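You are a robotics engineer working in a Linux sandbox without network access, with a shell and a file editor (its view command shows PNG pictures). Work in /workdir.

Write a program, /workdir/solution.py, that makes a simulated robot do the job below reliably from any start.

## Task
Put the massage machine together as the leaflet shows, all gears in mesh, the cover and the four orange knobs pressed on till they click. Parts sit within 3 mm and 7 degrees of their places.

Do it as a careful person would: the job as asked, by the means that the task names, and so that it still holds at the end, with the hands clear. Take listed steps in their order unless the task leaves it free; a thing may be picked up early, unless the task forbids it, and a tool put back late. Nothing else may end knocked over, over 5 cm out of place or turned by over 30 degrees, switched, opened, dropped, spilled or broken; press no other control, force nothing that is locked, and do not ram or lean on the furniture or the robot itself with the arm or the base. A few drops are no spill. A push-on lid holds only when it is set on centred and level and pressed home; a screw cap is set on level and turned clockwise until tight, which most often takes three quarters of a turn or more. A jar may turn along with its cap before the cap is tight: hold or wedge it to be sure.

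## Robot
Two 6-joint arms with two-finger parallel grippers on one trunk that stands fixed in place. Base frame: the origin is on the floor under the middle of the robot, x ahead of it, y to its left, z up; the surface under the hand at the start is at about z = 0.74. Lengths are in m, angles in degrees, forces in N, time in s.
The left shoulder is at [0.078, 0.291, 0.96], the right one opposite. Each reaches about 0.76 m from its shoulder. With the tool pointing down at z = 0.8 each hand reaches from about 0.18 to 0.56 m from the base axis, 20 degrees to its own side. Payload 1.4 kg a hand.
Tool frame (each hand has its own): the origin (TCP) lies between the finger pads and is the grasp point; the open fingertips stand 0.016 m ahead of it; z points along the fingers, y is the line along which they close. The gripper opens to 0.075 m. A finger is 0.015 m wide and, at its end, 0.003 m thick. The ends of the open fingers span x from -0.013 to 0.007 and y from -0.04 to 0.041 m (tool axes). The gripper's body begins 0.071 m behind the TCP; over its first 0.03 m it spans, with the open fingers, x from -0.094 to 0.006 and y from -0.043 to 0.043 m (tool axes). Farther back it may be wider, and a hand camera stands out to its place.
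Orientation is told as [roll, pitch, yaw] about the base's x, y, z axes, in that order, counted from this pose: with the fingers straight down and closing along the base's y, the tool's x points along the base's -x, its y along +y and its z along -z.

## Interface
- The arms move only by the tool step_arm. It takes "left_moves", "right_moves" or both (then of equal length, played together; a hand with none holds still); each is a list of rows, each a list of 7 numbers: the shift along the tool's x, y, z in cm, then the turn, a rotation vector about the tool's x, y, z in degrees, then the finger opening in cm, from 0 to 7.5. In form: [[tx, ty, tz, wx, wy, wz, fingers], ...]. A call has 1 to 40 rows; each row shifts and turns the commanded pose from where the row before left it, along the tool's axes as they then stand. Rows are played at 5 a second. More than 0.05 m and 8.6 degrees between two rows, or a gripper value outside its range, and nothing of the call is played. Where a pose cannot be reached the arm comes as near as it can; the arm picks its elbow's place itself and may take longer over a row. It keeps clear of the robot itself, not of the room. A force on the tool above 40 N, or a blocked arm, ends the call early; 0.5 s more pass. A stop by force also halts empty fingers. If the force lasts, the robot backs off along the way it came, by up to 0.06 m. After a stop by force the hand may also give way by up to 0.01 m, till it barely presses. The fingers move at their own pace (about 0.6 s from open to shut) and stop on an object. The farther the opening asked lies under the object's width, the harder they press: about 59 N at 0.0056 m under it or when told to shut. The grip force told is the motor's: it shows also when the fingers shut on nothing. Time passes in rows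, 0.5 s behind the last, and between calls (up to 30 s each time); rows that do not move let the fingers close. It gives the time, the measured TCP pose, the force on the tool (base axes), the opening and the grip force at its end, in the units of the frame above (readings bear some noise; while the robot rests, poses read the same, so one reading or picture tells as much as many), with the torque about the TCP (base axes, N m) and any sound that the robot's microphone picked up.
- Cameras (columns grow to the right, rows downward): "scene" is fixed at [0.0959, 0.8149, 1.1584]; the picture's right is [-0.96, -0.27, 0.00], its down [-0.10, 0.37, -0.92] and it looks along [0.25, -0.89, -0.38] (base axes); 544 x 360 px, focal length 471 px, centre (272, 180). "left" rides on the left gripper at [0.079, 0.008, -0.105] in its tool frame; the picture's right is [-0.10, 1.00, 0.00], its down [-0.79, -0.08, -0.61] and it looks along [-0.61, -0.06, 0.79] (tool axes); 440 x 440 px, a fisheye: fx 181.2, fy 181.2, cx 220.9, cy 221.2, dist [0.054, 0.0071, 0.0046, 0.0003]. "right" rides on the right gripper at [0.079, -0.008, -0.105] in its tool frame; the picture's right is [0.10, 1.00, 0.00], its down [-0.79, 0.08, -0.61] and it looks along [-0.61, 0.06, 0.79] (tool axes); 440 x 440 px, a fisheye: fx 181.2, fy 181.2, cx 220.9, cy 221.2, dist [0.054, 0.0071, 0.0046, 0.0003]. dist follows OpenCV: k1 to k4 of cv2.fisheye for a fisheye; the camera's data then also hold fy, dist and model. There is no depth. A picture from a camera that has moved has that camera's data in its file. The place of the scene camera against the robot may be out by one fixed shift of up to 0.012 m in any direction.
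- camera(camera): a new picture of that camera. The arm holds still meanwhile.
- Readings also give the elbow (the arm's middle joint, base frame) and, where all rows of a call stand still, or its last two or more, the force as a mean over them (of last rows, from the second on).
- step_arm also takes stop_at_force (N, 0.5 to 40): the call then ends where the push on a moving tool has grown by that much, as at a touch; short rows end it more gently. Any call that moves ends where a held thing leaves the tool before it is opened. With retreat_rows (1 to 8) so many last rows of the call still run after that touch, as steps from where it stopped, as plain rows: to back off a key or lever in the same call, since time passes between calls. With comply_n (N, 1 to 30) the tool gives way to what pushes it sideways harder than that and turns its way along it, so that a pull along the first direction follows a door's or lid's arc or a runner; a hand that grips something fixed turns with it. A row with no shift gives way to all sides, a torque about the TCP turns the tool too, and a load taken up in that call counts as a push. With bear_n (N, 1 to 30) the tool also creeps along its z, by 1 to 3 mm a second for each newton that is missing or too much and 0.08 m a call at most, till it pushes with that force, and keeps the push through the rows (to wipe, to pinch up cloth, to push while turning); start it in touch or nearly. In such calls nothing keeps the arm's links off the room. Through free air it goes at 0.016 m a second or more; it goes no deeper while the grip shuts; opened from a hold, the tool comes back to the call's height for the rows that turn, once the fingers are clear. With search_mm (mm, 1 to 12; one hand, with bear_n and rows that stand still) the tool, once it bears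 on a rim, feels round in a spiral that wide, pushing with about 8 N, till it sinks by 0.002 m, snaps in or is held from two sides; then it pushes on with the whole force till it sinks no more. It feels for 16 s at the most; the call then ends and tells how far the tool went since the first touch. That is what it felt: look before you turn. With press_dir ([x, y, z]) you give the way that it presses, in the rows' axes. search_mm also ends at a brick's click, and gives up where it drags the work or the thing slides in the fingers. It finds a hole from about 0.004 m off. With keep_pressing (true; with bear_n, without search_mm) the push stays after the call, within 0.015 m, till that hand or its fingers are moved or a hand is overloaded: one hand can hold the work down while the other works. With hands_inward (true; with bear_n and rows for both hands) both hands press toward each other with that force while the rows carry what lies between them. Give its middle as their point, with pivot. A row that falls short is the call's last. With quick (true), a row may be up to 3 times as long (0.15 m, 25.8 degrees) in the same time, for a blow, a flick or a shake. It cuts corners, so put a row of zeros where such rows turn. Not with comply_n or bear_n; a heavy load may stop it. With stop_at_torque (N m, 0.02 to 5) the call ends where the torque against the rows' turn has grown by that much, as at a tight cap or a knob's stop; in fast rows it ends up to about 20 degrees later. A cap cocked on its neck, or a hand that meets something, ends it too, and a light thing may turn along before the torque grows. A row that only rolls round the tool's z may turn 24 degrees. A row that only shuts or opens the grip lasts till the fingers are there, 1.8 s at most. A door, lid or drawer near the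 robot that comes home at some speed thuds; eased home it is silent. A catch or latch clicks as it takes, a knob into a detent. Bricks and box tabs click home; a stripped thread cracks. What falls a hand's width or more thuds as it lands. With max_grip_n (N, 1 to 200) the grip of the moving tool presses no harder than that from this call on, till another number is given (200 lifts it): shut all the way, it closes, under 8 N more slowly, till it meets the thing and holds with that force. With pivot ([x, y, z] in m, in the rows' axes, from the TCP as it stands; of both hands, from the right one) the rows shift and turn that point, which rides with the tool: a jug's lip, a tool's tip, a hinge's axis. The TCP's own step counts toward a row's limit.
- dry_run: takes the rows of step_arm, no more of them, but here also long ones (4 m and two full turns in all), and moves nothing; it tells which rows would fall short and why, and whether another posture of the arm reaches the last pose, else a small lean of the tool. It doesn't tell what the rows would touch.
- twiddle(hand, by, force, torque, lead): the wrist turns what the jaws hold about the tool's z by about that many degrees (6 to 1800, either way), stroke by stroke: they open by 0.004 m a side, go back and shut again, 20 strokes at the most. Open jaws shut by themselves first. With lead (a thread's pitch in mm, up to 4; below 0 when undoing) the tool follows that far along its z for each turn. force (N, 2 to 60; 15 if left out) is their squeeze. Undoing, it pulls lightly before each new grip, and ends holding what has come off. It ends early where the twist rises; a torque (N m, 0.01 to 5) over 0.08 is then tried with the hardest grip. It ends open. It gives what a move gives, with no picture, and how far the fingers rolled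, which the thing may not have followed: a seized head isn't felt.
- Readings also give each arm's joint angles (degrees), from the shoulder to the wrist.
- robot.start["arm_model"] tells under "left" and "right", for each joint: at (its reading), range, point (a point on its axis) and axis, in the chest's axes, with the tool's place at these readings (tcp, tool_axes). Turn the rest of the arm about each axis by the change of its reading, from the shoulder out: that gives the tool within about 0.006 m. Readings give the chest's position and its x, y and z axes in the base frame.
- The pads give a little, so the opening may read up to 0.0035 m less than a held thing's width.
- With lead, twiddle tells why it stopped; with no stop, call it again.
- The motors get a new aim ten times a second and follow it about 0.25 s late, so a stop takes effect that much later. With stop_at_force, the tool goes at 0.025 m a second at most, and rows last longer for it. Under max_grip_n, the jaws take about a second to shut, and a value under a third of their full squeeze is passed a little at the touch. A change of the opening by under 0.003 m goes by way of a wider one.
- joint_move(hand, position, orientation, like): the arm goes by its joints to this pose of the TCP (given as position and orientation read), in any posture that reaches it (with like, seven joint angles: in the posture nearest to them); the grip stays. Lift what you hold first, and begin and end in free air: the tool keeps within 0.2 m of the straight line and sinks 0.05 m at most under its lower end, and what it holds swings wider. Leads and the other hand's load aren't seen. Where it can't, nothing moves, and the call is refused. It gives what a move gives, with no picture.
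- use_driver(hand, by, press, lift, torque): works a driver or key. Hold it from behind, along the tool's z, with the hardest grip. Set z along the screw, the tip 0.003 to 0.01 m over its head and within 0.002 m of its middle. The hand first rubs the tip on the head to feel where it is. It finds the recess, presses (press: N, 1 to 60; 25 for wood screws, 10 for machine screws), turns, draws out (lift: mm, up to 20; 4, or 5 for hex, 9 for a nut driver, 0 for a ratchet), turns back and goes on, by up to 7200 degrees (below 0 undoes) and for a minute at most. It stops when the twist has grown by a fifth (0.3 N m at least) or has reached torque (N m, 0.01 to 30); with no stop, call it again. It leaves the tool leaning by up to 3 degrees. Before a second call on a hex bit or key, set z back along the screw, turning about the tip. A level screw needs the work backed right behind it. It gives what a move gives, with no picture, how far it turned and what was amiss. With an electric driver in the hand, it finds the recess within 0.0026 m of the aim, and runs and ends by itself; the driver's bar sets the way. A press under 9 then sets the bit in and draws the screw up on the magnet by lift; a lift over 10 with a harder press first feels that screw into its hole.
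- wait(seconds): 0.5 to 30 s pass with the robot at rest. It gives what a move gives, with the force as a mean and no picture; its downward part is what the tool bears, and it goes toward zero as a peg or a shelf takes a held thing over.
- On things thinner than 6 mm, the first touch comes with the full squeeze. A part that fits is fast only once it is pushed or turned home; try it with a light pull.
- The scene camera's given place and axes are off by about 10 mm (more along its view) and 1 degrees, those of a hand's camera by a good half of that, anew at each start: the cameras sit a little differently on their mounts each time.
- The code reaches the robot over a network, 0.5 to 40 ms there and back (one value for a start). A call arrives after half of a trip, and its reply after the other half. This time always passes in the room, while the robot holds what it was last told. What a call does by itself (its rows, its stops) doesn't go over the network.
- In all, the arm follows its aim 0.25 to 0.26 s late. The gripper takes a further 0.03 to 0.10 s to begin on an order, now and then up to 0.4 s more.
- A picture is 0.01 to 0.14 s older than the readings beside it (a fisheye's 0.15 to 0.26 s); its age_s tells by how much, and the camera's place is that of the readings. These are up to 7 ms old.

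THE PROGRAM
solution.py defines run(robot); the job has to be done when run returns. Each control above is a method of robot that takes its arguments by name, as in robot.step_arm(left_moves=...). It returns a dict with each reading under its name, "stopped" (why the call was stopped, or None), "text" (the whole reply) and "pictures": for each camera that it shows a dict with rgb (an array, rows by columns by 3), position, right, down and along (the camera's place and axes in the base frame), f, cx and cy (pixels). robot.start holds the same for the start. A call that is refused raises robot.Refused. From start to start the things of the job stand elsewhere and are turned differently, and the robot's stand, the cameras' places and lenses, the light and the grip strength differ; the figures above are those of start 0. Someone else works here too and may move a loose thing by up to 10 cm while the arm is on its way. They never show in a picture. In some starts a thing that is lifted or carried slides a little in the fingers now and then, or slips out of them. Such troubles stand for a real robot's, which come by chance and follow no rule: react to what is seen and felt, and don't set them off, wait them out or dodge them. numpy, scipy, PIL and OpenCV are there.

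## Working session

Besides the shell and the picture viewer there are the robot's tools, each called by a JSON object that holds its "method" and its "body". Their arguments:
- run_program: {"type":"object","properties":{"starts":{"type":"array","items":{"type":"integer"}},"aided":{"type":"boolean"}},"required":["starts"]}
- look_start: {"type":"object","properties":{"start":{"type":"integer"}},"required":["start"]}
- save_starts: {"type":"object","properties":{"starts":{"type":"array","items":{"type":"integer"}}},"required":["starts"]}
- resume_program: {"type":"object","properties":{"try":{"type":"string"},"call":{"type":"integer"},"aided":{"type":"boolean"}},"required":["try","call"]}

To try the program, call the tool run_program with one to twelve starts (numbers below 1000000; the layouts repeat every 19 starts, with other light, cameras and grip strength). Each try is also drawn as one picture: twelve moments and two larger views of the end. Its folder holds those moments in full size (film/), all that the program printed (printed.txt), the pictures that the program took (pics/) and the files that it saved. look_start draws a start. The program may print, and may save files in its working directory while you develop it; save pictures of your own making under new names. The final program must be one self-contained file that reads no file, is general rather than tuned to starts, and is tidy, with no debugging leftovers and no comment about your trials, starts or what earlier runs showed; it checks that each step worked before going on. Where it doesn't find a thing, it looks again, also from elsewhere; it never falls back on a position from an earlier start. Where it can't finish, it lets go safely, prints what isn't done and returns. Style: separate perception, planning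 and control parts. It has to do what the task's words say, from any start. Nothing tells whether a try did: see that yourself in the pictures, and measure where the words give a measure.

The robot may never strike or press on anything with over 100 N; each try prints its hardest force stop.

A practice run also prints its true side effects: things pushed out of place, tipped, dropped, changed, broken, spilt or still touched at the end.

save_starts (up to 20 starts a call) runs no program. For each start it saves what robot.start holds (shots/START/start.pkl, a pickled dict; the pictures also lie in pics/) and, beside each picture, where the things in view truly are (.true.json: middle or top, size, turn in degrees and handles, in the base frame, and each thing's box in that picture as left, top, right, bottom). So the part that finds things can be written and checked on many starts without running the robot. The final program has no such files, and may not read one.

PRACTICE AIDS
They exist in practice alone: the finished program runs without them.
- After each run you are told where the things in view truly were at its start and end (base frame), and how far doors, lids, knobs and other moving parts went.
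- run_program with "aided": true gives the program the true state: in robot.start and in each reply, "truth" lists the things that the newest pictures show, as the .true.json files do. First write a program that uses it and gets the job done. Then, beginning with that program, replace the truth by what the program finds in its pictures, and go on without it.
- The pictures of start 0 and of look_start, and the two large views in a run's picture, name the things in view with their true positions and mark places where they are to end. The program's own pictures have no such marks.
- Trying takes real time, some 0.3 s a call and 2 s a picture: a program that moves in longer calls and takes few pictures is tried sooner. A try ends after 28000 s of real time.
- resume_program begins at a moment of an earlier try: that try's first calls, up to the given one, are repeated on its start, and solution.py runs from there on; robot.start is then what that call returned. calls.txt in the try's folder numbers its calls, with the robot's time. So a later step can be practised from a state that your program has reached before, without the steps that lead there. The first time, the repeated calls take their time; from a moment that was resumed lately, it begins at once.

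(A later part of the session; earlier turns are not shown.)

```bash
cd /workdir; cat src/70_job.py
```

```text
# ----------------------------------------------------------------------------
# The job: look round, then fetch, put in and check one part after the other
# ----------------------------------------------------------------------------
SURVEY = ((40, 50, 930, 20, 0), (-20, 170, 890, -25, 0), (60, 330, 900, -20, 15), (130, 170, 890, 15, 25),
          (110, 0, 880, 35, 20), (10, -40, 860, -30, 5))  # ahead of and beside the machine, height, yaw, lean
CLICKING = (COVER, KNOB)
SETBACKS = 6  # so many may happen in one step of the leaflet


class Job:
    def __init__(self, robot):
        self.scene = Scene()
        self.planner = Planner(self.scene)
        self.rig = Rig(robot, self.scene.calibration)
        self.steps = leaflet_steps()
        self.parked, self.failed, self.plan = set(), [], None
        self.random = np.random.default_rng(0)

    def look(self, arm, search=False):
        """Takes a picture and learns from the machine in it. Gives the picture and whether the machine was seen."""
        picture = arm.picture()
        clear = picture.without(arm.load.hulls(arm.tool)) if arm.load else picture
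        seen = self.scene.track_machine(clear, arm) or (search and self.scene.search_machine(clear, arm))
        picture.pose = self.scene.calibration.camera(arm.hand, arm.q, arm.play)
        return picture, seen

    def go(self, arm, target):
        arm.move(*(self.planner.route(arm, target) if self.scene.leaflet is not None else [target]))

    def park(self, arm):
        if arm.hand not in self.parked:
            self.go(arm, tool_pose((270, 420 * SIDE[arm.hand], 950)))
            self.parked.add(arm.hand)

    def make_way(self, arm):
        for other in self.rig.arms.values():
            if other is not arm:
                self.park(other)

    def travel(self, arm, target):
        self.make_way(arm)
        self.parked.discard(arm.hand)
        self.go(arm, target)

    def rise(self, arm, height):
        arm.straight(self.planner.within_reach(arm.hand, shift(z=height) @ arm.tool))

    def survey(self, scatter=0):
        """Looks at the whole table with both hands and takes stock."""
        scene, views = self.scene, []
        for arm in self.rig.arms.values():
            views.append((self.look(arm, search=True)[0], arm.hand, arm.q, arm.play))
        for hand, arm in self.rig.arms.items():
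            arm.asked_opening = 75
            for ahead, beside, z, yaw, lean in SURVEY + self.random.uniform(-1, 1, np.shape(SURVEY)) * scatter:
                at = scene.housing[:3, 3] + (ahead, SIDE[hand] * beside, z - TABLE)
                azimuth = np.arctan2(*(at - shoulder_of(hand))[1::-1])
                view = tool_pose(at, azimuth + SIDE[hand] * yaw * DEG, lean * DEG)
                self.travel(arm, self.planner.within_reach(hand, view))
                views.append((self.look(arm, search=True)[0], hand, arm.q, arm.play))
        if not scene.machine_found:
            raise Trouble("the housing was not found")
        for picture, *posture in views:
            picture.pose = scene.calibration.camera(*posture)
        scene.take_stock([view[0] for view in views])

    def choose(self, seat):
        """The best plan for this seat that the robot finds clear of its own body."""
        plans = [plan for part in self.scene.loose if part.kind is seat.kind
                 for plan in self.planner.ranked(part, seat)[:40]]
        plans.sort(key=lambda plan: plan.cost + 0.3 * (plan.hand in self.parked) + sum(map(plan.is_like, self.failed)))
        for plan in plans:
            arm = self.rig.arms[plan.hand]
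            self.make_way(arm)
            if arm.can_pass(self.planner.outline(plan)):
                return plan
        raise Trouble(f"no {seat.kind.name} was found within reach")

    def approach(self, seat):
        """Brings a hand over a part whose place has just been seen. Gives the plan."""
        for _ in range(4):
            plan = self.choose(seat)
            arm, part, before = self.rig.arms[plan.hand], plan.part, plan.part.place
            arm.asked_opening = plan.grip.wide
            self.travel(arm, self.planner.viewpoint(plan))
            picture, _ = self.look(arm)
            if self.scene.see_loose(picture, part, False):
                moved = change(before, part.place)
                turned = 0 if part.kind in (KNOB, MOTOR, IDLER) else wrap(moved[5], part.kind.period)
                if np.linalg.norm(moved[:2]) < 12 and abs(turned) < 0.15:
                    return plan
            elif not self.scene.seek_loose(picture, part):
                raise Trouble(f"the {part.kind.name} is no longer in its place")
        raise Trouble(f"the {seat.kind.name} does not keep its place")

    def pick(self, plan):
        arm, part, scene = self.rig.arms[plan.hand], plan.part, self.scene
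        if np.linalg.norm((arm.tool - plan.grasp())[:2, 3]) > 12:
            arm.straight(shift(z=(arm.tool - plan.grasp())[2, 3]) @ plan.grasp())
        arm.straight(shift(z=plan.grip.poise) @ plan.grasp())
        picture, _ = self.look(arm)
        if not (scene.see_loose(picture, part, part.kind is not DRIVE) or scene.hides(picture, part)):
            raise Trouble(f"the {part.kind.name} is not between the fingers")
        arm.trim(shift(z=plan.grip.poise) @ plan.grasp(), 2.5)
        for _ in range(3):
            arm.straight(plan.grasp())
            if (arm.tool - plan.grasp())[2, 3] < 2.5:
                break
        arm.trim(plan.grasp(), 3.5)
        arm.grip(0)
        if not plan.grip.fits(arm.opening):
            raise Trouble(f"the {part.kind.name} was not gripped")
        scene.loose.remove(part)
        plan.origin = part.place
        part.place, arm.load = inv(arm.tool) @ part.place, part
        scene.see_gripped(self.look(arm)[0], arm)
        self.rise(arm, 30)

    def let_go(self, arm, grip):
        """Opens the hand and lifts it off the part."""
        part, arm.load = arm.load, None
        part.place = arm.tool @ part.place
        above = shift(z=part.kind.solid.height - grip.tip + 16) @ arm.tool
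        for _ in range(3):
            try:
                arm.grip(self.planner.release_opening(arm, grip))
                arm.straight(self.planner.within_reach(arm.hand, above))
                break
            except Slipped:
                continue
        return part

    def set_down(self, plan, stops):
        arm = self.rig.arms[plan.hand]
        stop = stops[self.planner.best_turn(arm.hand, plan.grip, arm.load.place, stops) or 0]
        self.travel(arm, shift(z=25) @ stop @ inv(arm.load.place))
        self.scene.see_held(self.look(arm)[0], arm)
        arm.straight(shift(z=5) @ stop @ inv(arm.load.place))
        arm.bear(3)
        part = self.let_go(arm, plan.grip)
        part.place = upright(part.place)
        self.scene.loose.append(part)

    def held_over(self, arm, goal):
        """Where the held part's foot is against its goal, in the housing's axes."""
        return (inv(self.scene.housing) @ arm.tool @ arm.load.place - goal)[:3, 3]

    def tool_over(self, arm, goal, height, aside=(0, 0)):
        return self.scene.housing @ shift(*aside, height) @ goal @ inv(arm.load.place)

    def carry(self, plan):
        """Brings the held part over its seat, with the machine in view. Gives its goal in the housing."""
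        arm, scene, kind = self.rig.arms[plan.hand], self.scene, plan.seat.kind
        goals, extra = alike(kind, plan.seat.goal()), 0
        for _ in range(4):
            index = self.planner.best_turn(arm.hand, plan.grip, arm.load.place, [scene.housing @ g for g in goals])
            if index is None:
                raise Trouble(f"the {kind.name} cannot be put in as it is held")
            goal = self.goal = goals[index]
            height = max(scene.machine_height() + 10 - goal[2, 3], DEPTH[kind] + 20) + extra
            self.travel(arm, self.tool_over(arm, goal, height))
            picture, seen = self.look(arm, search=True)
            scene.see_held(picture, arm)
            if seen and np.linalg.norm(self.held_over(arm, goal)[:2]) < 12:
                return goal
            extra += 0 if seen else 30
        raise Trouble("the machine was not seen")

    def line_up(self, arm, goal, height, aside=(0, 0)):
        arm.straight(self.tool_over(arm, goal, height, aside))
        self.scene.see_held(self.look(arm)[0], arm)
        arm.trim(self.tool_over(arm, goal, height, aside), 0.7)

    def wiggle(self, arm, force):
        """Presses while the held part is led round a small circle and turned to and fro."""
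        foot = pose(at=(arm.tool @ arm.load.place)[:3, 3])
        turn = {IDLER: 6, DRIVE: 4, DISC: 5}.get(arm.load.kind, 1.5) * DEG
        moves = [flat(4 * np.cos(a), 4 * np.sin(a), turn * np.sin(a / 2), 0) for a in np.linspace(0, 4 * np.pi, 15)]
        arm.bear(force, 20, [foot @ move @ inv(foot) for move in moves + [np.eye(4)]])

    def is_home(self, arm, goal):
        felt = self.held_over(arm, goal)[2]
        place = self.scene.see_in_seat(self.look(arm)[0], arm.load.kind, goal)
        print("  home? felt", round(felt, 1), "seen", None if place is None else change(goal, place) * (1, 1, 1, 57.3, 57.3, 57.3))
        return felt < 2.5 if place is None else felt < 6 and place[2, 3] - goal[2, 3] < 2.5

    def insert(self, arm, goal):
        """Lowers the held part into its seat and presses it home."""
        kind, depth = arm.load.kind, DEPTH[arm.load.kind]
        if kind is COVER:
            self.line_up(arm, goal, 31)
        aside, clicks = np.zeros(2), self.rig.clicks
        for attempt in range(6):
            if self.held_over(arm, goal)[2] > depth + 26 or attempt:
                arm.straight(self.tool_over(arm, goal, depth + 18))
            self.line_up(arm, goal, depth + 5, aside)
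            arm.bear(6)
            touch = self.held_over(arm, goal)
            if touch[2] > 2 and self.rig.clicks == clicks:
                self.wiggle(arm, 6)
            if kind in CLICKING and self.held_over(arm, goal)[2] < depth - 2:
                arm.bear(12 if self.rig.clicks > clicks else 28)
            if self.is_home(arm, goal) and (self.rig.clicks > clicks or kind not in CLICKING):
                return
            aside = np.clip(aside - 0.6 * touch[:2], -2.5, 2.5)
            self.rise(arm, depth + 4 - self.held_over(arm, goal)[2])
        raise Trouble(f"the {kind.name} does not go in")

    def put_in(self, plan):
        arm, scene, seat = self.rig.arms[plan.hand], self.scene, plan.seat
        goal = self.carry(plan)
        self.insert(arm, goal)
        part = self.let_go(arm, plan.grip)
        part.place, seat.part = goal, part
        scene.mounted.append(part)
        place = scene.see_in_seat(self.look(arm)[0], part.kind, goal)
        print("DONE", part.kind.name, None if place is None else change(goal, place) * (1, 1, 1, 57.3, 57.3, 57.3))
        if place is not None and part.kind is not KNOB:
            part.place = goal @ pose(rot_z(yaw_of(inv(goal) @ place)))

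    def free_hand(self):
        """After a setback: puts a part that is still held back where it was, and lifts the hand."""
        plan, self.plan = self.plan, None
        if plan is None:
            return
        self.failed.append(plan)
        arm = self.rig.arms[plan.hand]
        if arm.load and plan.grip.fits(arm.opening):
            self.rise(arm, 30)
            self.set_down(plan, alike(plan.part.kind, plan.origin))
        else:
            arm.load = None
            arm.grip(plan.grip.wide)
            self.rise(arm, 45)

    def fill(self, seat):
        while seat.part is None:
            self.plan = plan = self.approach(seat)
            self.pick(plan)
            if plan.stops:
                self.set_down(plan, plan.stops)
            else:
                self.put_in(plan)
            self.plan = None

    def assemble(self):
        self.survey()
        for seats in self.steps:
            for setback in range(SETBACKS + 1):
                try:
                    for seat in np.roll(seats, -setback):
                        self.fill(seat)
                    break
                except Trouble as trouble:
                    print("SETBACK", trouble)
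                    self.free_hand()
                    if setback == SETBACKS:
                        raise
                    self.survey(scatter=(30, 30, 15, 15, 8))


def run(robot):
    job = Job(robot)
    try:
        job.assemble()
        for arm in job.rig.arms.values():
            job.park(arm)
    except Trouble as trouble:
        print("Not done:", trouble)
```

```bash
cd /workdir; cat src/00_head.py src/10_geometry.py src/60_control.py
```

```text
"""Assembles the massage machine with two arms and their hand cameras."""
import copy
import functools
import itertools

import cv2
import numpy as np
from scipy.spatial.transform import Rotation
# ----------------------------------------------------------------------------
# Geometry and kinematics (lengths in mm, angles in radians, poses as 4 x 4)
# ----------------------------------------------------------------------------
DEG = np.pi / 180
SIDE = {"left": 1, "right": -1}
DOWN = np.diag([-1.0, 1.0, -1.0])
TABLE = 740.0
PLATFORM = (800.0, 860.0)  # heights of the slab that carries the arms
WRIST_TO_TCP = np.array([44.0, 0.0, 166.3])
JOINT_LOW = np.radians([-140, -88, -65, -178, -88, -118])
JOINT_HIGH = np.radians([140, 118, 85, -2, 88, 118])


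def rot_x(a):
    c, s = np.cos(a), np.sin(a)
    return np.array([[1, 0, 0], [0, c, -s], [0, s, c]])


def rot_y(a):
    c, s = np.cos(a), np.sin(a)
    return np.array([[c, 0, s], [0, 1, 0], [-s, 0, c]])


def rot_z(a):
    c, s = np.cos(a), np.sin(a)
    return np.array([[c, -s, 0], [s, c, 0], [0, 0, 1]])


def pose(rot=None, at=(0, 0, 0)):
    m = np.eye(4)
    if rot is not None:
        m[:3, :3] = rot
    m[:3, 3] = at
    return m


def shift(x=0.0, y=0.0, z=0.0):
    return pose(at=(x, y, z))


def flat(x, y, yaw=0.0, z=TABLE):
    return pose(rot_z(yaw), (x, y, z))


def inv(m):
    return pose(m[:3, :3].T, -m[:3, :3].T @ m[:3, 3])


def apply(m, points):
    return np.asarray(points, float) @ m[:3, :3].T + m[:3, 3]


def nudge(d):
    """Pose from a shift and a rotation vector."""
    return pose(cv2.Rodrigues(np.array(d[3:], float))[0], d[:3])


def change(a, b):
    """Shift and rotation vector that lead from pose a to pose b, in a's axes."""
    m = inv(a) @ b
    sine = np.array([m[2, 1] - m[1, 2], m[0, 2] - m[2, 0], m[1, 0] - m[0, 1]]) / 2
    size = np.linalg.norm(sine)
    angle = np.arctan2(size, (np.trace(m) - 2) / 2)
    turn = sine * angle / max(size, 1e-15) if angle < 3 else Rotation.from_matrix(m[:3, :3]).as_rotvec()
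    return np.concatenate([m[:3, 3], turn])


def between(a, b, u):
    return a @ nudge(change(a, b) * u)


def covariance(spread):
    return np.diag(np.square(spread, dtype=float)) if np.ndim(spread) == 1 else spread


def doubt_at(frame, spread):
    """Covariance of a pose whose doubt is given along and about the axes of a frame fixed to it."""
    r, carry = frame[:3, :3], np.zeros((6, 6))
    carry[:3, :3] = carry[3:, 3:] = r
    carry[:3, 3:] = np.cross(frame[:3, 3], r.T).T
    return carry @ covariance(spread) @ carry.T


def tilt_of(m):
    return np.arccos(np.clip(m[2, 2], -1, 1))


def yaw_of(m):
    return np.arctan2(m[1, 0], m[0, 0])


def wrap(a, period=2 * np.pi):
    return (a + period / 2) % period - period / 2


def unit(v):
    return v / np.linalg.norm(v, axis=-1, keepdims=True)


def tool_pose(at, yaw=0.0, lean=0.0):
    """Fingers down; with lean they point outward, about the line along which they close."""
    return pose(rot_z(yaw) @ rot_y(-lean) @ DOWN, at)


def shoulder_of(hand):
    return np.array([60.0, 300 * SIDE[hand], 960])


def links(hand, q):
    """Frames of the six joints and of the tool."""
    steps = (pose(rot_z(q[0]), shoulder_of(hand)), pose(rot_y(q[1]), (20, 0, 0)),
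             pose(rot_y(q[2]), (0, 0, 264)), pose(rot_y(q[3]), (245, 0, 60)),
             pose(rot_x(q[4]), (0, 0, -74)), pose(rot_z(q[5])), pose(DOWN, DOWN @ WRIST_TO_TCP))
    return list(itertools.accumulate(steps, np.matmul))


def forward(hand, q):
    return links(hand, q)[-1]


def inverse(hand, tool):
    """Joint angles for a tool pose, or None where the arm is too short."""
    w = apply(tool, -WRIST_TO_TCP) - shoulder_of(hand)
    azimuth = np.arctan2(w[1], w[0])
    m = rot_z(-azimuth) @ tool[:3, :3] @ DOWN
    pitch = np.arctan2(m[0, 2], m[2, 2])
    out, up = np.hypot(w[0], w[1]) - 20 + 74 * np.sin(pitch), w[2] + 74 * np.cos(pitch)
    upper, fore = 264.0, np.hypot(245, 60)
    c = (out ** 2 + up ** 2 - upper ** 2 - fore ** 2) / (2 * upper * fore)
    if abs(c) > 1:
        return None
    bend = np.arccos(c)
    shoulder = np.arctan2(out, up) - np.arctan2(fore * np.sin(bend), upper + fore * c)
    elbow = bend - np.pi / 2 + np.arctan2(60, 245)
    return np.array([azimuth, shoulder, elbow, pitch - shoulder - elbow,
                     -np.arcsin(np.clip(m[1, 2], -1, 1)), np.arctan2(m[1, 0], m[1, 1])])


def joint_room(q):
    """Angle left to the nearest end of a joint's range."""
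    return -1.0 if q is None else min((q - JOINT_LOW).min(), (JOINT_HIGH - q).min())


def gravity_torques(frames):
    """Rough torque of the arm's own weight at each joint, in N m."""
    at = [f[:3, 3] for f in frames]
    masses = ((1.0, (at[1] + at[2]) / 2, 1), (1.0, (at[2] + at[3]) / 2, 2), (0.4, at[3], 3),
              (0.4, at[4], 4), (0.7, apply(frames[5], (0, 0, -70)), 5))
    torques = np.zeros(6)
    for j, column in enumerate((2, 1, 1, 1, 0, 2)):
        arm = sum(m * (p - at[j]) for m, p, k in masses if k >= j) * 9.81e-3
        torques[j] = frames[j][1, column] * arm[0] - frames[j][0, column] * arm[1]
    return torques
# ----------------------------------------------------------------------------
# Control: moving the soft arms to true poses
# ----------------------------------------------------------------------------
LAGS = np.radians([[0.22, 1.1, 0.4, 0.55, 0.45, 0.38],  # how far each joint stops short, turning back ...
                   [0.22, 0.75, 0.35, 0.55, 0.45, 0.38]])  # ... and turning on
CREEP_LAGS = np.radians([0, 1.0, 0.55, -0.55, 0, 0])  # the same while the hand sinks slowly
KICKED = (0, 3, 4, 5)  # the joints that answer well to a short kick
KICK_DEAD = np.radians([0.45, 0, 0, 0.3, 0.55, 0.25])  # a kick moves a joint only beyond this ...
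KICK_GAIN = np.array([0.37, 1, 1, 0.42, 0.5, 0.45])  # ... and then by this share
KICK_SCATTER = 0.08 * DEG


class Trouble(Exception):
    """A step did not go as planned."""


class Slipped(Trouble):
    """A held thing has left the fingers."""


class Arm:
    def __init__(self, rig, hand):
        self.rig, self.hand, self.calibration = rig, hand, rig.calibration
        self.aim = self.reading()
        self.q, self.play = inverse(hand, self.aim), np.zeros(6)
        self.asked_opening, self.load, self.lags = 75.0, None, LAGS.copy()
        first = Picture(rig.reply["pictures"][hand])
        self.calibration.mounts[hand] = find_mount(first, hand, self.opening)[0]
        first.hide([apply(inv(self.calibration.mount(hand)), o) for o in gripper_outlines(self.opening)])
        self.gains, self.told_mounts = first.table_gains(), []

    def _value(self, name):
        return self.rig.reply[f"{self.hand}_{name}"]

    def reading(self):
        turn = Rotation.from_euler("xyz", self._value("orientation"), degrees=True).as_matrix()
        return pose(turn @ DOWN, np.array(self._value("position")) * 1000)

    @property
    def opening(self):
        return self._value("grip_width") * 1000

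    @property
    def tool(self):
        return self.calibration.tool(self.hand, self.q, self.play)

    @property
    def aimed(self):
        return inverse(self.hand, self.aim)

    def update(self, reading):
        q = inverse(self.hand, reading)
        if q is None:
            return
        way = np.linalg.norm(change(forward(self.hand, self.q), reading) * (1, 1, 1, 150, 150, 150))
        if way > 0.6:
            self.calibration.travelled(self.hand, way)
            self.play = np.clip(self.play + (q - self.q) / SLACK, -1, 1)
        self.q = q

    def picture(self):
        picture = Picture(self.rig.call("camera", camera=self.hand)["pictures"][self.hand], self.gains)
        self.told_mounts.append(change(nominal_mount(self.hand), inv(self.reading()) @ picture.told))
        self.update(picture.told @ inv(nominal_mount(self.hand) @ nudge(np.mean(self.told_mounts, 0))))
        picture.pose = self.calibration.camera(self.hand, self.q, self.play)
        picture.hide([apply(inv(self.calibration.mount(self.hand)), o) for o in gripper_outlines(self.opening)])
        return picture

    def joints(self, tool):
        q = self.calibration.joints(self.hand, tool)
        if joint_room(q) < 0:
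            raise Trouble(f"the {self.hand} hand cannot reach there")
        return q

    def rows(self, path):
        tools = [self.aim] + [forward(self.hand, q) for q in path]
        steps = [change(a, b) for a, b in zip(tools, tools[1:])]
        return [[*(s[:3] / 10).tolist(), *np.degrees(s[3:]).tolist(), self.asked_opening / 10] for s in steps]

    def step(self, path, **options):
        """Plays joint poses, one a row, and gives the reply."""
        reply = self.rig.call("step_arm", **{f"{self.hand}_moves": self.rows(path)}, **options)
        self.aim = forward(self.hand, path[-1])
        if reply["stopped"] or "out of reach" in reply["text"] or "bear_n" in options:
            self.anchor()
        if "left the tool" in (reply["stopped"] or ""):
            raise Slipped(f"a part slipped out of the {self.hand} hand")
        return reply

    def run(self, path, **options):
        for first in range(0, len(path), 40):
            reply = self.step(path[first:first + 40], **options)
            if reply["stopped"] or "out of reach" in reply["text"]:
                raise Trouble(f"the {self.hand} hand was stopped: {reply['stopped'] or 'out of reach'}")

    def anchor(self):
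        """Sets the command to where the arm stands."""
        self.aim = self.reading()
        self.rig.call("joint_move", hand=self.hand, position=self._value("position"),
                      orientation=self._value("orientation"), like=self._value("joint angles"))

    def spaced(self, stations, step):
        """Rows along straight lines in joint space, easing in and out."""
        stations = [self.aimed] + list(stations)
        dense = np.vstack([np.linspace(a, b, 8, endpoint=False) for a, b in zip(stations, stations[1:])]
                          + [stations[-1]])
        tools = [forward(self.hand, q) for q in dense]
        moves = np.array([change(a, b) for a, b in zip(tools, tools[1:])])
        rows = np.r_[0, np.cumsum(np.maximum(np.linalg.norm(moves[:, :3], axis=1) / step,
                                             np.linalg.norm(moves[:, 3:], axis=1) / (7.5 * DEG)) + 1e-9)]
        count = int(np.ceil(rows[-1])) + (rows[-1] > 1)
        pace = np.ones(count)
        pace[[0, -1]] = 0.5
        marks = np.cumsum(pace) / pace.sum() * rows[-1]
        return list(np.stack([np.interp(marks, rows, column) for column in dense.T], 1))

    def move(self, *tools, step=40.0):
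        """Goes through these poses, aiming beyond each by the joints' lag, and learns that lag anew."""
        stations, last, play, joints = [], self.q, self.play, np.arange(6)
        for tool in tools:
            q = self.joints(tool)
            play = np.clip(play + (q + SLACK * play - last) / (0.5 * SLACK), -1, 1)
            leg, last = q + SLACK * play - last, q + SLACK * play
            stations.append(last + np.tanh(leg / (0.2 * DEG)) * self.lags[(leg > 0) * 1, joints])
        path, before = self.spaced(stations, step), self.q
        self.run(path + path[-1:])
        swung = ((self.q - before) * np.sign(leg) > 0.6 * DEG) & (np.abs(leg) > 0.2 * DEG)
        self.lags[(leg[swung] > 0) * 1, joints[swung]] = ((self.aimed - self.q) * np.sign(leg))[swung]

    def straight(self, tool, step=20.0):
        start = self.tool
        count = 1 + int(np.linalg.norm(change(start, tool)[:3]) / 15)
        self.move(*[between(start, tool, (k + 1) / count) for k in range(count)], step=step)

    def trim(self, tool, tolerance, rounds=3):
        """Kicks the joints that help most, till the fingertips or the load's foot lie within the tolerance."""
        level = pose(at=(tool @ (self.load.place if self.load else shift(z=16)))[:3, 3])

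        def miss(q):
            return change(level, self.calibration.tool(self.hand, q, self.play) @ inv(tool) @ level) * (1, 1, 0, 20, 20, 30)

        for _ in range(rounds):
            error = miss(self.q)
            slope = np.array([miss(self.q + 1e-4 * axis) - error for axis in np.eye(6)]).T / 1e-4
            best, wanted = error @ error, np.zeros(6)
            for count in (1, 2, 3):
                for joints in itertools.combinations(KICKED, count):
                    used = np.isin(range(6), joints)
                    turns = -np.linalg.lstsq(slope * used, error, rcond=None)[0] * used
                    cost = np.sum((error + slope @ turns) ** 2) + np.sum((slope * used * (KICK_SCATTER + 0.2 * np.abs(turns))) ** 2)
                    if cost < best:
                        best, wanted = cost, turns
            if error @ error < tolerance ** 2 or not wanted.any():
                return
            way = np.sign(wanted)
            wanted = np.clip(wanted + SLACK * (way - self.play) * np.abs(way), -1.2 * DEG, 1.2 * DEG)
            rest = np.where(way == 0, self.aimed, self.q + wanted)
            kick = np.where(way == 0, rest, self.q + wanted / KICK_GAIN + way * KICK_DEAD)
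            self.run([kick, rest, np.where(np.arange(6) == 3, wanted + self.aimed, rest)])

    def grip(self, opening, **options):
        self.asked_opening = float(np.clip(opening, 0, 75))
        self.run([self.aimed] * 2, **options)

    def bear(self, force, rows=8, shifts=()):
        """Presses straight down with a force, meanwhile shifting the tool's pose in the base frame."""
        start = self.calibration.tool(self.hand, self.q)
        down = change(forward(self.hand, self.q), forward(self.hand, self.joints(shift(z=-5) @ start)))[:3]
        path = [self.joints(move @ start) + CREEP_LAGS for move in shifts] or [self.q + CREEP_LAGS]
        self.step(path + path[-1:] * (rows - len(path)), bear_n=force, press_dir=unit(down).tolist())

    def can_pass(self, tools):
        """Asks the robot whether the arm gets through these poses without meeting itself."""
        stations = [self.aimed] + [self.calibration.joints(self.hand, tool) for tool in tools]
        if min(joint_room(q) for q in stations) < 0:
            return False
        path = [q for a, b in zip(stations, stations[1:]) for q in np.linspace(a, b, 4)[1:]]
        reply = self.rig.call("dry_run", **{f"{self.hand}_moves": self.rows(path)})
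        return "would fall short" not in reply["text"]


class Rig:
    """The robot with its latest readings."""

    def __init__(self, robot, calibration):
        self.robot, self.reply, self.calibration = robot, robot.start, calibration
        self.clicks = 0
        self.arms = {hand: Arm(self, hand) for hand in SIDE}

    def call(self, name, **arguments):
        try:
            reply = getattr(self.robot, name)(**arguments)
        except self.robot.Refused as refusal:
            raise Trouble(f"{name} was refused: {refusal}") from refusal
        self.clicks += any(sound in str(reply.get("heard")) for sound in ("snap", "click"))
        if "left_position" in reply:
            self.reply = reply
            for arm in self.arms.values():
                arm.update(arm.reading())
        return reply
```

```bash
cd /workdir; cat src/45_scene.py src/50_planning.py
```

```text
# ----------------------------------------------------------------------------
# Perception: what is known of the scene, and what a picture adds to it
# ----------------------------------------------------------------------------
HOUSING_SHAPE = housing_shape()
HOUSING_BOX = Prism(oblong(110, 75, 14.5, (2, 2)), 0, 50)
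TABLE_LOW, TABLE_HIGH = np.array([140, -560]), np.array([790, 560])


class Part:
    """`place` is in the base frame while the part is loose, the tool's while held, the housing's once mounted."""

    def __init__(self, kind, place):
        self.kind, self.place = kind, place

    def hulls(self, frame=np.eye(4)):
        return [apply(frame @ self.place, hull) for hull in self.kind.solid.hulls()]


class Scene:
    def __init__(self):
        self.calibration = Calibration()
        self.machine_found = False
        self.leaflet = self.platform = None
        self.loose, self.mounted = [], []
        self.footing = []  # spots known to be on the table

    @property
    def housing(self):
        return self.calibration.housing

    @property
    def cover(self):
        return next((part for part in self.mounted if part.kind is COVER), None)

    def machine_shape(self):
        return moved_shape(COVER.solid, self.cover.place) if self.cover else HOUSING_SHAPE

    def machine_height(self):
        return max([HOUSING_BOX.high] + [part.place[2, 3] + part.kind.solid.height for part in self.mounted])

    def mounted_hulls(self, but=None):
        """Hulls of the mounted parts that can hide the machine's own edges."""
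        outside = (DRIVE, DISC, KNOB) if self.cover else KINDS
        hulls = [hull for part in self.mounted if part.kind in outside and part is not but
                 for hull in part.hulls(self.housing)]
        return [hull for hull in hulls if not self.cover or hull[:, 2].max() > TABLE + 55]

    def track_machine(self, picture, arm):
        """Fits the machine near where it is expected, and learns from it where the hand truly is."""
        seen, doubt = self.calibration.expect(arm.hand, arm.q, arm.play)
        if not self.machine_found or picture.steepness(self.housing[:3, 3]) < 0.45:
            return False
        fit = fit_edges(picture.without(self.mounted_hulls()), seen, self.machine_shape(), 4 * doubt, WIDEST)
        if fit.share(least=130) < 0.55:
            return False
        miss = change(seen, fit.seen)
        if miss @ np.linalg.solve(doubt + np.linalg.pinv(fit.info), miss) > 30:
            self.calibration.loosen_housing((5, 5, 0.03))
        self.calibration.learn(arm.hand, arm.q, arm.play, fit)
        return True

    def search_machine(self, picture, arm):
        """Seeks the machine all over the picture."""
        guesses = [flat(x, y, yaw + turn) for x, y, yaw in box_places(picture, TABLE + 51, 10) for turn in (0, np.pi)]
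        if self.mounted:
            guesses = [g for g in guesses if np.cos(yaw_of(g) - yaw_of(self.housing)) > 0]
        spread = (30, 30, 3, 0.01, 0.01, 0.1) if self.mounted else (30, 30, 30, 0.1, 0.1, 0.1)
        fits = [fit_edges(picture, inv(picture.pose) @ g, self.machine_shape(), spread, WIDEST) for g in guesses]
        fits = [f for f in fits if f.share(least=200) > 0.5 and (self.mounted or f.share(RIDGE, VALLEY) > 0.35)]
        if not fits:
            return False
        fit = max(fits, key=lambda f: f.share(least=200) + f.share(RIDGE, VALLEY))
        self.calibration.set_housing(picture.pose @ fit.seen)
        self.calibration.learn(arm.hand, arm.q, arm.play, fit)
        self.machine_found = True
        return True

    def table_only(self, picture):
        """The picture without the machine, the leaflet and the platform."""
        box = apply(self.housing, np.vstack([HOUSING_BOX.at(0), HOUSING_BOX.at(54)]))
        face = leaflet_points(self.leaflet, np.linspace(-215, 215, 12), np.linspace(3, 310, 8)[:, None])
        return picture.without([box, face.reshape(-1, 3)] + self.mounted_hulls()).without_platform(self.platform)

    def missing(self, kind):
        return kind.count - sum(part.kind is kind for part in self.mounted + self.loose)

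    def take_stock(self, pictures):
        """Finds all that stands on the table anew."""
        if self.leaflet is None:
            self.leaflet, self.platform = find_leaflet(pictures), find_platform(pictures)
        pictures, self.loose = [self.table_only(picture) for picture in pictures], []
        for kind in KINDS:
            if self.missing(kind):
                places = find_parts(pictures, kind, TABLE_LOW, TABLE_HIGH, self.missing(kind))
                self.loose += [Part(kind, place) for place in places]
                self.footing += [place[:2, 3] for place in places]

    def see_loose(self, picture, part, turn_known):
        """Fits a loose part where it is expected. Returns whether it is there."""
        spread = (4, 4, 0.5, 0.006, 0.006, 0.05) if turn_known else ON_TABLE
        fit = part.kind.fit(self.table_only(picture), part.place, spread, turn_known)
        if fit.share(least=40) > 0.45:
            part.place = upright(fit.place)
        return fit.share(least=40) > 0.45

    def hides(self, picture, part):
        """Whether the platform stands between the camera and much of a loose part."""
        pixels = picture.pixels(np.vstack(part.hulls()))
        return picture.without_platform(self.platform).shows(pixels).sum() < 0.6 * picture.shows(pixels).sum()

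    def seek_loose(self, picture, part):
        """Seeks a part that is no longer in its place round about it."""
        at = part.place[:2, 3]
        others = [other.place[:2, 3] for other in self.loose if other is not part]
        for place in find_parts([self.table_only(picture)], part.kind, at - 130, at + 130, part.kind.count):
            if all(np.linalg.norm(place[:2, 3] - other) > 25 for other in others):
                part.place = place
                return True
        return False

    def see_gripped(self, picture, arm):
        """Finds how a part that has not been lifted yet lies in the shut fingers."""
        part = arm.load
        part.place[1, 3] -= apply(part.place, (0, 0, part.kind.level))[1]
        fit = part.kind.fit(picture, arm.tool @ part.place, (2, 2, 0.3, 0.01, 0.01, 0.1), True)
        if fit.share(least=25) > 0.35:
            part.place = inv(arm.tool) @ fit.place
        return fit.share(least=25) > 0.35

    def see_held(self, picture, arm):
        """Follows a part that may have slid down or tipped in the fingers. Returns whether it was seen."""
        part = arm.load
        doubt = doubt_at(inv(part.place), (0.4, 0.3, 0.2, 0.004, 0.02, 0.01)) + covariance((0, 0, 3, 0, 0, 0))
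        fits = [part.kind.fit(picture, shift(z=-slid) @ arm.tool @ part.place, doubt, True) for slid in (0, 5, 10)]
        fit = max(fits, key=lambda f: f.share(least=25) + 0.05 * (f is fits[0]))
        if fit.share(least=25) > 0.35:
            part.place = inv(arm.tool) @ fit.place
        return fit.share(least=25) > 0.35

    def see_in_seat(self, picture, kind, goal):
        """Place in the housing of a part that stands at or straight over its goal, or None."""
        spread = (0.6, 0.6, 3, 0.01, 0.01, 0.08)
        fits = [kind.fit(picture, self.housing @ shift(z=z) @ goal, spread, True) for z in (0, 5, 10)]
        fit = max(fits, key=lambda f: f.share(least=25))
        return inv(self.housing) @ fit.place if fit.share(least=25) > 0.3 else None
# ----------------------------------------------------------------------------
# Planning: where each part belongs, how to hold it and which way to go
# ----------------------------------------------------------------------------
class Grip:
    """A way to hold a kind of part.

    `width` lies between the fingers, which come down wider by `spare`; `tip` is the fingertips' height
    over the part's foot, and `yaws` are the hand's turns against the part.
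    """

    def __init__(self, width, tip, yaws=range(0, 360, 15), spare=20):
        self.width, self.tip, self.yaws = width, tip, np.radians(yaws)
        self.wide, self.ajar = width + spare, width + 7
        self.poise = 15

    def fits(self, opening):
        """Whether the reading of the shut fingers, whose pads give a little, tells of this hold."""
        return abs(opening + 1 - self.width) < 3

    def tool(self, yaw, lean):
        """The tool's pose in the part's axes."""
        return tool_pose((0, 0, self.tip + 5.5 * abs(np.sin(lean))), yaw, lean) @ shift(z=-16)


GRIPS = {BATTERY: [Grip(22, 17, (0, 180)), Grip(52, 17, (90, 270))], MOTOR: [Grip(14, 30.5, spare=9.5)],
         IDLER: [Grip(16, 9.5, spare=9.5)], DRIVE: [Grip(22, 13)], COVER: [Grip(21, 12, (90, 270))],
         KNOB: [Grip(28.6, 5.5)],
         DISC: [Grip(22.5, 8.5, [a + b for a in (0, 180) for b in range(-45, 46, 15)])]}
DEPTH = {BATTERY: 11.5, MOTOR: 11.5, IDLER: 12, DRIVE: 12, COVER: 7, DISC: 10, KNOB: 9}  # from first touch to home
TEETH = {MOTOR: 10, IDLER: 12, DRIVE: 24}
LEANS = np.radians([0, 10, 20, 30, 40, 50, -8, -16, -24])


class Seat:
    """A part's place in the housing as the leaflet shows it; `mate` is the seat that it meshes with or sits on."""

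    def __init__(self, kind, x, y, z, yaw=0.0, mate=None):
        self.kind, self.drawn, self.mate = kind, flat(x, y, yaw * DEG, z), mate
        self.part = None

    def goal(self):
        """The place, adapted to how the mate truly sits."""
        if self.mate is None or self.mate.part is None:
            return self.drawn
        mate, yaw = self.mate.part.place, yaw_of(self.drawn)
        if self.kind is KNOB:
            return mate @ inv(self.mate.drawn) @ self.drawn
        if self.kind is DISC:
            return self.drawn @ pose(rot_z(wrap(yaw_of(mate) - yaw, DRIVE.period)))
        own, other = TEETH[self.kind], TEETH[self.mate.kind]
        way = np.arctan2(*(self.drawn - self.mate.drawn)[1::-1, 3])
        meshed = way + np.pi + (np.pi - other * (yaw_of(mate) - way)) / own
        return self.drawn @ pose(rot_z(wrap(meshed - yaw, 2 * np.pi / own)))


def alike(kind, place):
    """The place in all turns in which a part looks the same."""
    step = 15 * DEG if kind is KNOB else kind.period
    return [place @ pose(rot_z(k * step)) for k in range(round(2 * np.pi / step))]


def leaflet_steps():
    """The seats in the leaflet's order; those of one step may be filled in any order."""
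    motor = Seat(MOTOR, *MOTOR_RING, 6.6, 18)
    idler = Seat(IDLER, POSTS[1], 0, 27.2, 15, motor)
    idlers = [idler, Seat(IDLER, POSTS[2], 0, 27.2, 0, idler)]
    drives = [Seat(DRIVE, POSTS[0], 0, 27.2, 0, idlers[0]), Seat(DRIVE, POSTS[3], 0, 27.2, 7.5, idlers[1])]
    discs = [Seat(DISC, POSTS[0], 0, 58.7, 0, drives[0]), Seat(DISC, POSTS[3], 0, 58.7, 97.5, drives[1])]
    knobs = [Seat(KNOB, *apply(disc.drawn, (x, 0, 6)), mate=disc) for disc in discs for x in (-29, 29)]
    return [[Seat(BATTERY, 0, -42.75, 6.6)], [motor], idlers[:1], idlers[1:], drives, [Seat(COVER, 0, 0, 43.7)],
            discs, knobs]


def hand_points(opening):
    """Points on the gripper, its camera and the wrist, in the tool's axes."""
    edges = np.linspace(FINGER, np.roll(FINGER, -1, 0), 8, endpoint=False).reshape(-1, 3)
    thick = np.interp(edges[:, 2], (-62, -52, -29, -6, 16), (26, 23, 14.3, 7.1, 2.9))
    finger = np.vstack([edges * (1, 0, 1), np.c_[edges[:, 0], thick * np.clip(1 + edges[:, 0] / 80, 0, 1), edges[:, 2]]])
    points = [(finger + (0, opening / 2, 0)) * (1, s, 1) for s in (1, -1)]
    points += [Prism(oblong(50, 45, 0, (6, 6)) - (44, 0), 0, 0).at(z) for z in (-66, -100)]
    points += [Prism(oblong(25, 85, 0, (8, 3)) - (40, 0), 0, 0).at(z) for z in (-105, -135)]
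    points += [Prism(circle(45, (-44, 0), 12), 0, 0).at(z) for z in (-135, -170, -210)]
    points += [Prism(circle(22, (87, 0), 8), 0, 0).at(z) for z in (-96, -132)]
    return np.vstack(points + [np.linspace((0, 0, -115), (70, 0, -105), 6)])


class Relief:
    """Heights of all that a hand must keep clear of, grown by several margins."""

    CELL, CORNER = 2.0, np.array([40, -720])
    MARGINS, COSTS = (2, 4, 8, 16), (np.inf, 3, 1, 0.3)

    def __init__(self, scene, but=None):
        heights = np.zeros((720, 450), np.float32)
        inner = oblong(106, 71, 11, (2, 2))[::-1]
        wall = np.vstack([HOUSING_BOX.outline, HOUSING_BOX.outline[:1], inner, inner[:1]])
        tops = [Prism(wall, 0, 0).at(50)] + [Prism(circle(6, (x, 0), 8), 0, 0).at(39) for x in POSTS]
        tops = [apply(scene.housing, top) for top in tops]
        for parts, frame in ((scene.loose, np.eye(4)), (scene.mounted, scene.housing)):
            tops += [apply(frame @ part.place, prism.at(prism.high))
                     for part in parts if part is not but for prism in part.kind.solid.prisms]
        tops += [Prism(circle(62, shoulder_of(hand)[:2]), 0, 0).at(TABLE + 400) for hand in SIDE]
        for up in np.arange(0, 310, 5):
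            strip = leaflet_points(scene.leaflet, np.array([-220, 220]), up + 5) - scene.leaflet[:3, 0] * 6
            tops.append(np.vstack([strip, strip[::-1] + scene.leaflet[:3, 0] * 60]))
        for top in sorted(tops, key=lambda top: top[0, 2]):
            corners = np.rint((top[:, :2] - self.CORNER) / self.CELL * 16).astype(np.int32)
            cv2.fillPoly(heights, [corners], float(top[0, 2] - TABLE), shift=4)
        heights[:, 0] = 400
        self.to_platform, self.grown = inv(scene.platform), []
        for margin in self.MARGINS:
            size = 2 * int(margin / self.CELL) + 1
            grown = cv2.dilate(heights, cv2.getStructuringElement(cv2.MORPH_ELLIPSE, (size, size)))
            self.grown.append(grown + np.where(grown > 0, margin / 2, 1))

    def crowding(self, points):
        cells = np.clip(np.rint((points[:, :2] - self.CORNER) / self.CELL).astype(int), 0, (449, 719))
        ahead, _, z = apply(self.to_platform, points).T
        gap = np.hypot(np.maximum(ahead, 0), z - np.clip(z, *PLATFORM)).min()
        return next((cost for margin, cost, grown in zip(self.MARGINS, self.COSTS, self.grown)
                     if gap < margin or (z - TABLE < grown[cells[:, 1], cells[:, 0]]).any()), 0)


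class Plan:
    """A hand's way of taking a part to a seat, or first to one of some `stops` on the table."""

    def __init__(self, cost, part, hand, grip, yaw, lean):
        self.cost, self.part, self.hand, self.grip, self.lean = cost, part, hand, grip, lean
        self.heading = yaw_of(part.place) + yaw
        self.seat = self.stops = self.origin = None

    def is_like(self, other):
        return self.hand == other.hand and self.grip is other.grip and abs(wrap(self.heading - other.heading)) < 20 * DEG

    def grasp(self):
        """The tool's pose for the part's latest place, with the heading kept as far as the grip allows."""
        yaw = self.heading - yaw_of(self.part.place)
        nearest = min(self.grip.yaws, key=lambda allowed: abs(wrap(allowed - yaw)))
        return self.part.place @ self.grip.tool(nearest, self.lean)


class Planner:
    def __init__(self, scene):
        self.scene, self.calibration = scene, scene.calibration

    def room(self, hand, tool):
        return joint_room(self.calibration.joints(hand, tool, 3))

    def pose_cost(self, hand, tool, points, relief, rise=35):
        """How awkward it is to come down to this pose."""
        cost = relief.crowding(apply(tool, points))
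        if cost == np.inf:
            return cost
        room = self.room(hand, tool)
        if room > 3 * DEG:
            room = min(room, self.room(hand, shift(z=rise) @ tool))
        return cost + max(0, 3 - room / (7 * DEG)) if room > 3 * DEG else np.inf

    def plans(self, part, goals, lean_cost):
        """All ways of carrying a part to one of these goals in the base frame, the best first."""
        relief, plans = Relief(self.scene, part), []
        unturned = flat(*goals[0][:2, 3], 0, goals[0][2, 3])
        for grip, hand, lean in itertools.product(GRIPS[part.kind], SIDE, LEANS):
            wide, ajar = hand_points(grip.wide), hand_points(grip.ajar)

            @functools.cache
            def put_cost(step):
                return self.pose_cost(hand, unturned @ grip.tool(step * 5 * DEG, lean), ajar, relief)

            for yaw in grip.yaws:
                cost = self.pose_cost(hand, part.place @ grip.tool(yaw, lean), wide, relief)
                if cost < np.inf:
                    cost += min(put_cost(round(wrap(yaw_of(goal) + yaw) / (5 * DEG))) for goal in goals)
                    plans.append(Plan(cost + lean_cost * lean ** 2 + (lean < 0), part, hand, grip, yaw, lean))
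        return sorted((plan for plan in plans if plan.cost < np.inf), key=lambda plan: plan.cost)

    def to_seat(self, part, seat):
        plans = self.plans(part, alike(part.kind, self.scene.housing @ seat.goal()), 10)
        for plan in plans:
            plan.seat = seat
        return plans

    def free_spots(self, part):
        """Places on the table, amid those where parts have stood, with room round them."""
        relief = Relief(self.scene, part)
        hull = cv2.convexHull(np.float32(self.scene.footing))
        ring = np.vstack([circle(r, count=40) for r in np.linspace(0, part.kind.solid.radius + 14, 6)])
        spots = []
        for x, y in itertools.product(range(200, 620, 15), range(-300, 400, 15)):
            inside = cv2.pointPolygonTest(hull, (x, y), True) > -5
            if inside and relief.crowding(np.c_[ring + (x, y), np.full(len(ring), TABLE + 2)]) <= 1:
                spots.append(np.array([x, y]))
        return spots

    def via_table(self, part, seat):
        """Ways of first setting the part down where a hand can take it better."""
        ends = part.place[:3, 3], (self.scene.housing @ seat.drawn)[:3, 3]
        shoulders = [min(map(shoulder_of, SIDE), key=lambda s: np.linalg.norm(s - end))[:2] for end in ends]

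        def stretch(spot):
            return max(abs(np.linalg.norm(spot - shoulder) - 420) for shoulder in shoulders)

        options, tried, place = [], [], part.place
        for spot in sorted(self.free_spots(part), key=stretch):
            if len(tried) == 6 or any(np.linalg.norm(spot - other) < 45 for other in tried):
                continue
            tried.append(spot)
            for turn in np.arange(0, part.kind.period, 45 * DEG)[:1 if part.kind is KNOB else 4]:
                part.place = stop = flat(*spot, yaw_of(self.scene.housing @ seat.drawn) + turn)
                onward = self.to_seat(part, seat)
                part.place = place
                for plan in self.plans(part, alike(part.kind, stop), 1.5)[:5] if onward else []:
                    plan.cost, plan.seat, plan.stops = plan.cost + onward[0].cost + 2, seat, alike(part.kind, stop)
                    options.append(plan)
        return options

    def ranked(self, part, seat):
        plans = self.to_seat(part, seat)
        if not plans or plans[0].cost > 4:
            plans += self.via_table(part, seat)
        return sorted(plans, key=lambda plan: plan.cost)

    def best_turn(self, hand, grip, held, goals):
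        """Of goals in the base frame that look alike, the index of the one best reached with a part held so."""
        relief, points = Relief(self.scene), hand_points(grip.ajar)
        costs = []
        for goal in goals:
            tool = goal @ inv(held)
            cost = self.pose_cost(hand, tool, points, relief)
            costs.append(cost + (0.3 * self.calibration.joints(hand, tool)[5] ** 2 if cost < np.inf else 0))
        return int(np.argmin(costs)) if min(costs) < np.inf else None

    def outline(self, plan):
        """The main poses of a plan, the low ones a little too low and too near the robot."""
        grasp, held = plan.grasp(), inv(plan.grasp()) @ plan.part.place
        goals = plan.stops or alike(plan.part.kind, self.scene.housing @ plan.seat.goal())
        put = goals[self.best_turn(plan.hand, plan.grip, held, goals) or 0] @ inv(held)
        poses = []
        for low in (grasp, put):
            high = self.within_reach(plan.hand, shift(z=60) @ low)
            poses += [high, shift(-7, 0, -8) @ low, high]
        return poses

    def viewpoint(self, plan):
        """A pose over the part from which the camera sees it past the platform."""
        tool = shift(z=plan.part.kind.solid.height + 22) @ plan.grasp()
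        eye = apply(inv(self.scene.platform) @ tool, nominal_mount(plan.hand)[:3, 3])
        tool = self.within_reach(plan.hand, shift(x=max(0, 10 - eye[0])) @ tool)
        relief, points = Relief(self.scene), hand_points(plan.grip.wide)
        rise = next((z for z in range(0, 80, 10) if relief.crowding(apply(shift(z=z) @ tool, points)) < 1), 0)
        return self.within_reach(plan.hand, shift(z=rise) @ tool)

    def release_opening(self, arm, grip):
        relief = Relief(self.scene)
        openings = np.linspace(grip.wide, grip.ajar, 4)
        return min(openings, key=lambda width: max(1, relief.crowding(apply(arm.tool, hand_points(width)))))

    def within_reach(self, hand, tool, radius=700):
        """The pose, drawn toward the shoulder as far as is needed."""
        away = (tool[:3, 3] - shoulder_of(hand)) * (1, 1, 0)
        distance = np.linalg.norm(away)
        for new in np.arange(min(distance, radius), 100, -5):
            drawn = pose(at=away * (new / distance - 1)) @ tool
            if self.room(hand, drawn) > 3 * DEG:
                return drawn
        return tool

    def route(self, arm, target):
        """Poses to pass on the way to a target: up, across and down."""
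        points = hand_points(max(arm.opening, arm.asked_opening))
        if arm.load:
            points = np.vstack([points] + arm.load.hulls())
        relief, start, best = Relief(self.scene), arm.tool, (np.inf, None)
        for height, radius in itertools.product((45, 75, 105, 140, 190), (700, 440, 360)):
            ends = [shift(z=max(0, TABLE + height - apply(tool, points)[:, 2].min())) @ tool for tool in (start, target)]
            way = [self.within_reach(arm.hand, end, r) for end, r in zip(np.repeat(ends, 2, 0), (700, radius, radius, 700))]
            stations = [self.calibration.joints(arm.hand, tool) for tool in way]
            if min(joint_room(q) for q in stations) < 0:
                continue
            passed = np.vstack([np.linspace(a, b, 3 + int(np.abs(b - a).max() / (2.5 * DEG)))
                                for a, b in zip(stations, stations[1:])])
            crowding = relief.crowding(np.vstack([apply(self.calibration.tool(arm.hand, q), points) for q in passed]))
            if best[1] is None or crowding < best[0]:
                best = (crowding, way)
            if crowding == 0:
                break
        return (best[1] or []) + [target]
```

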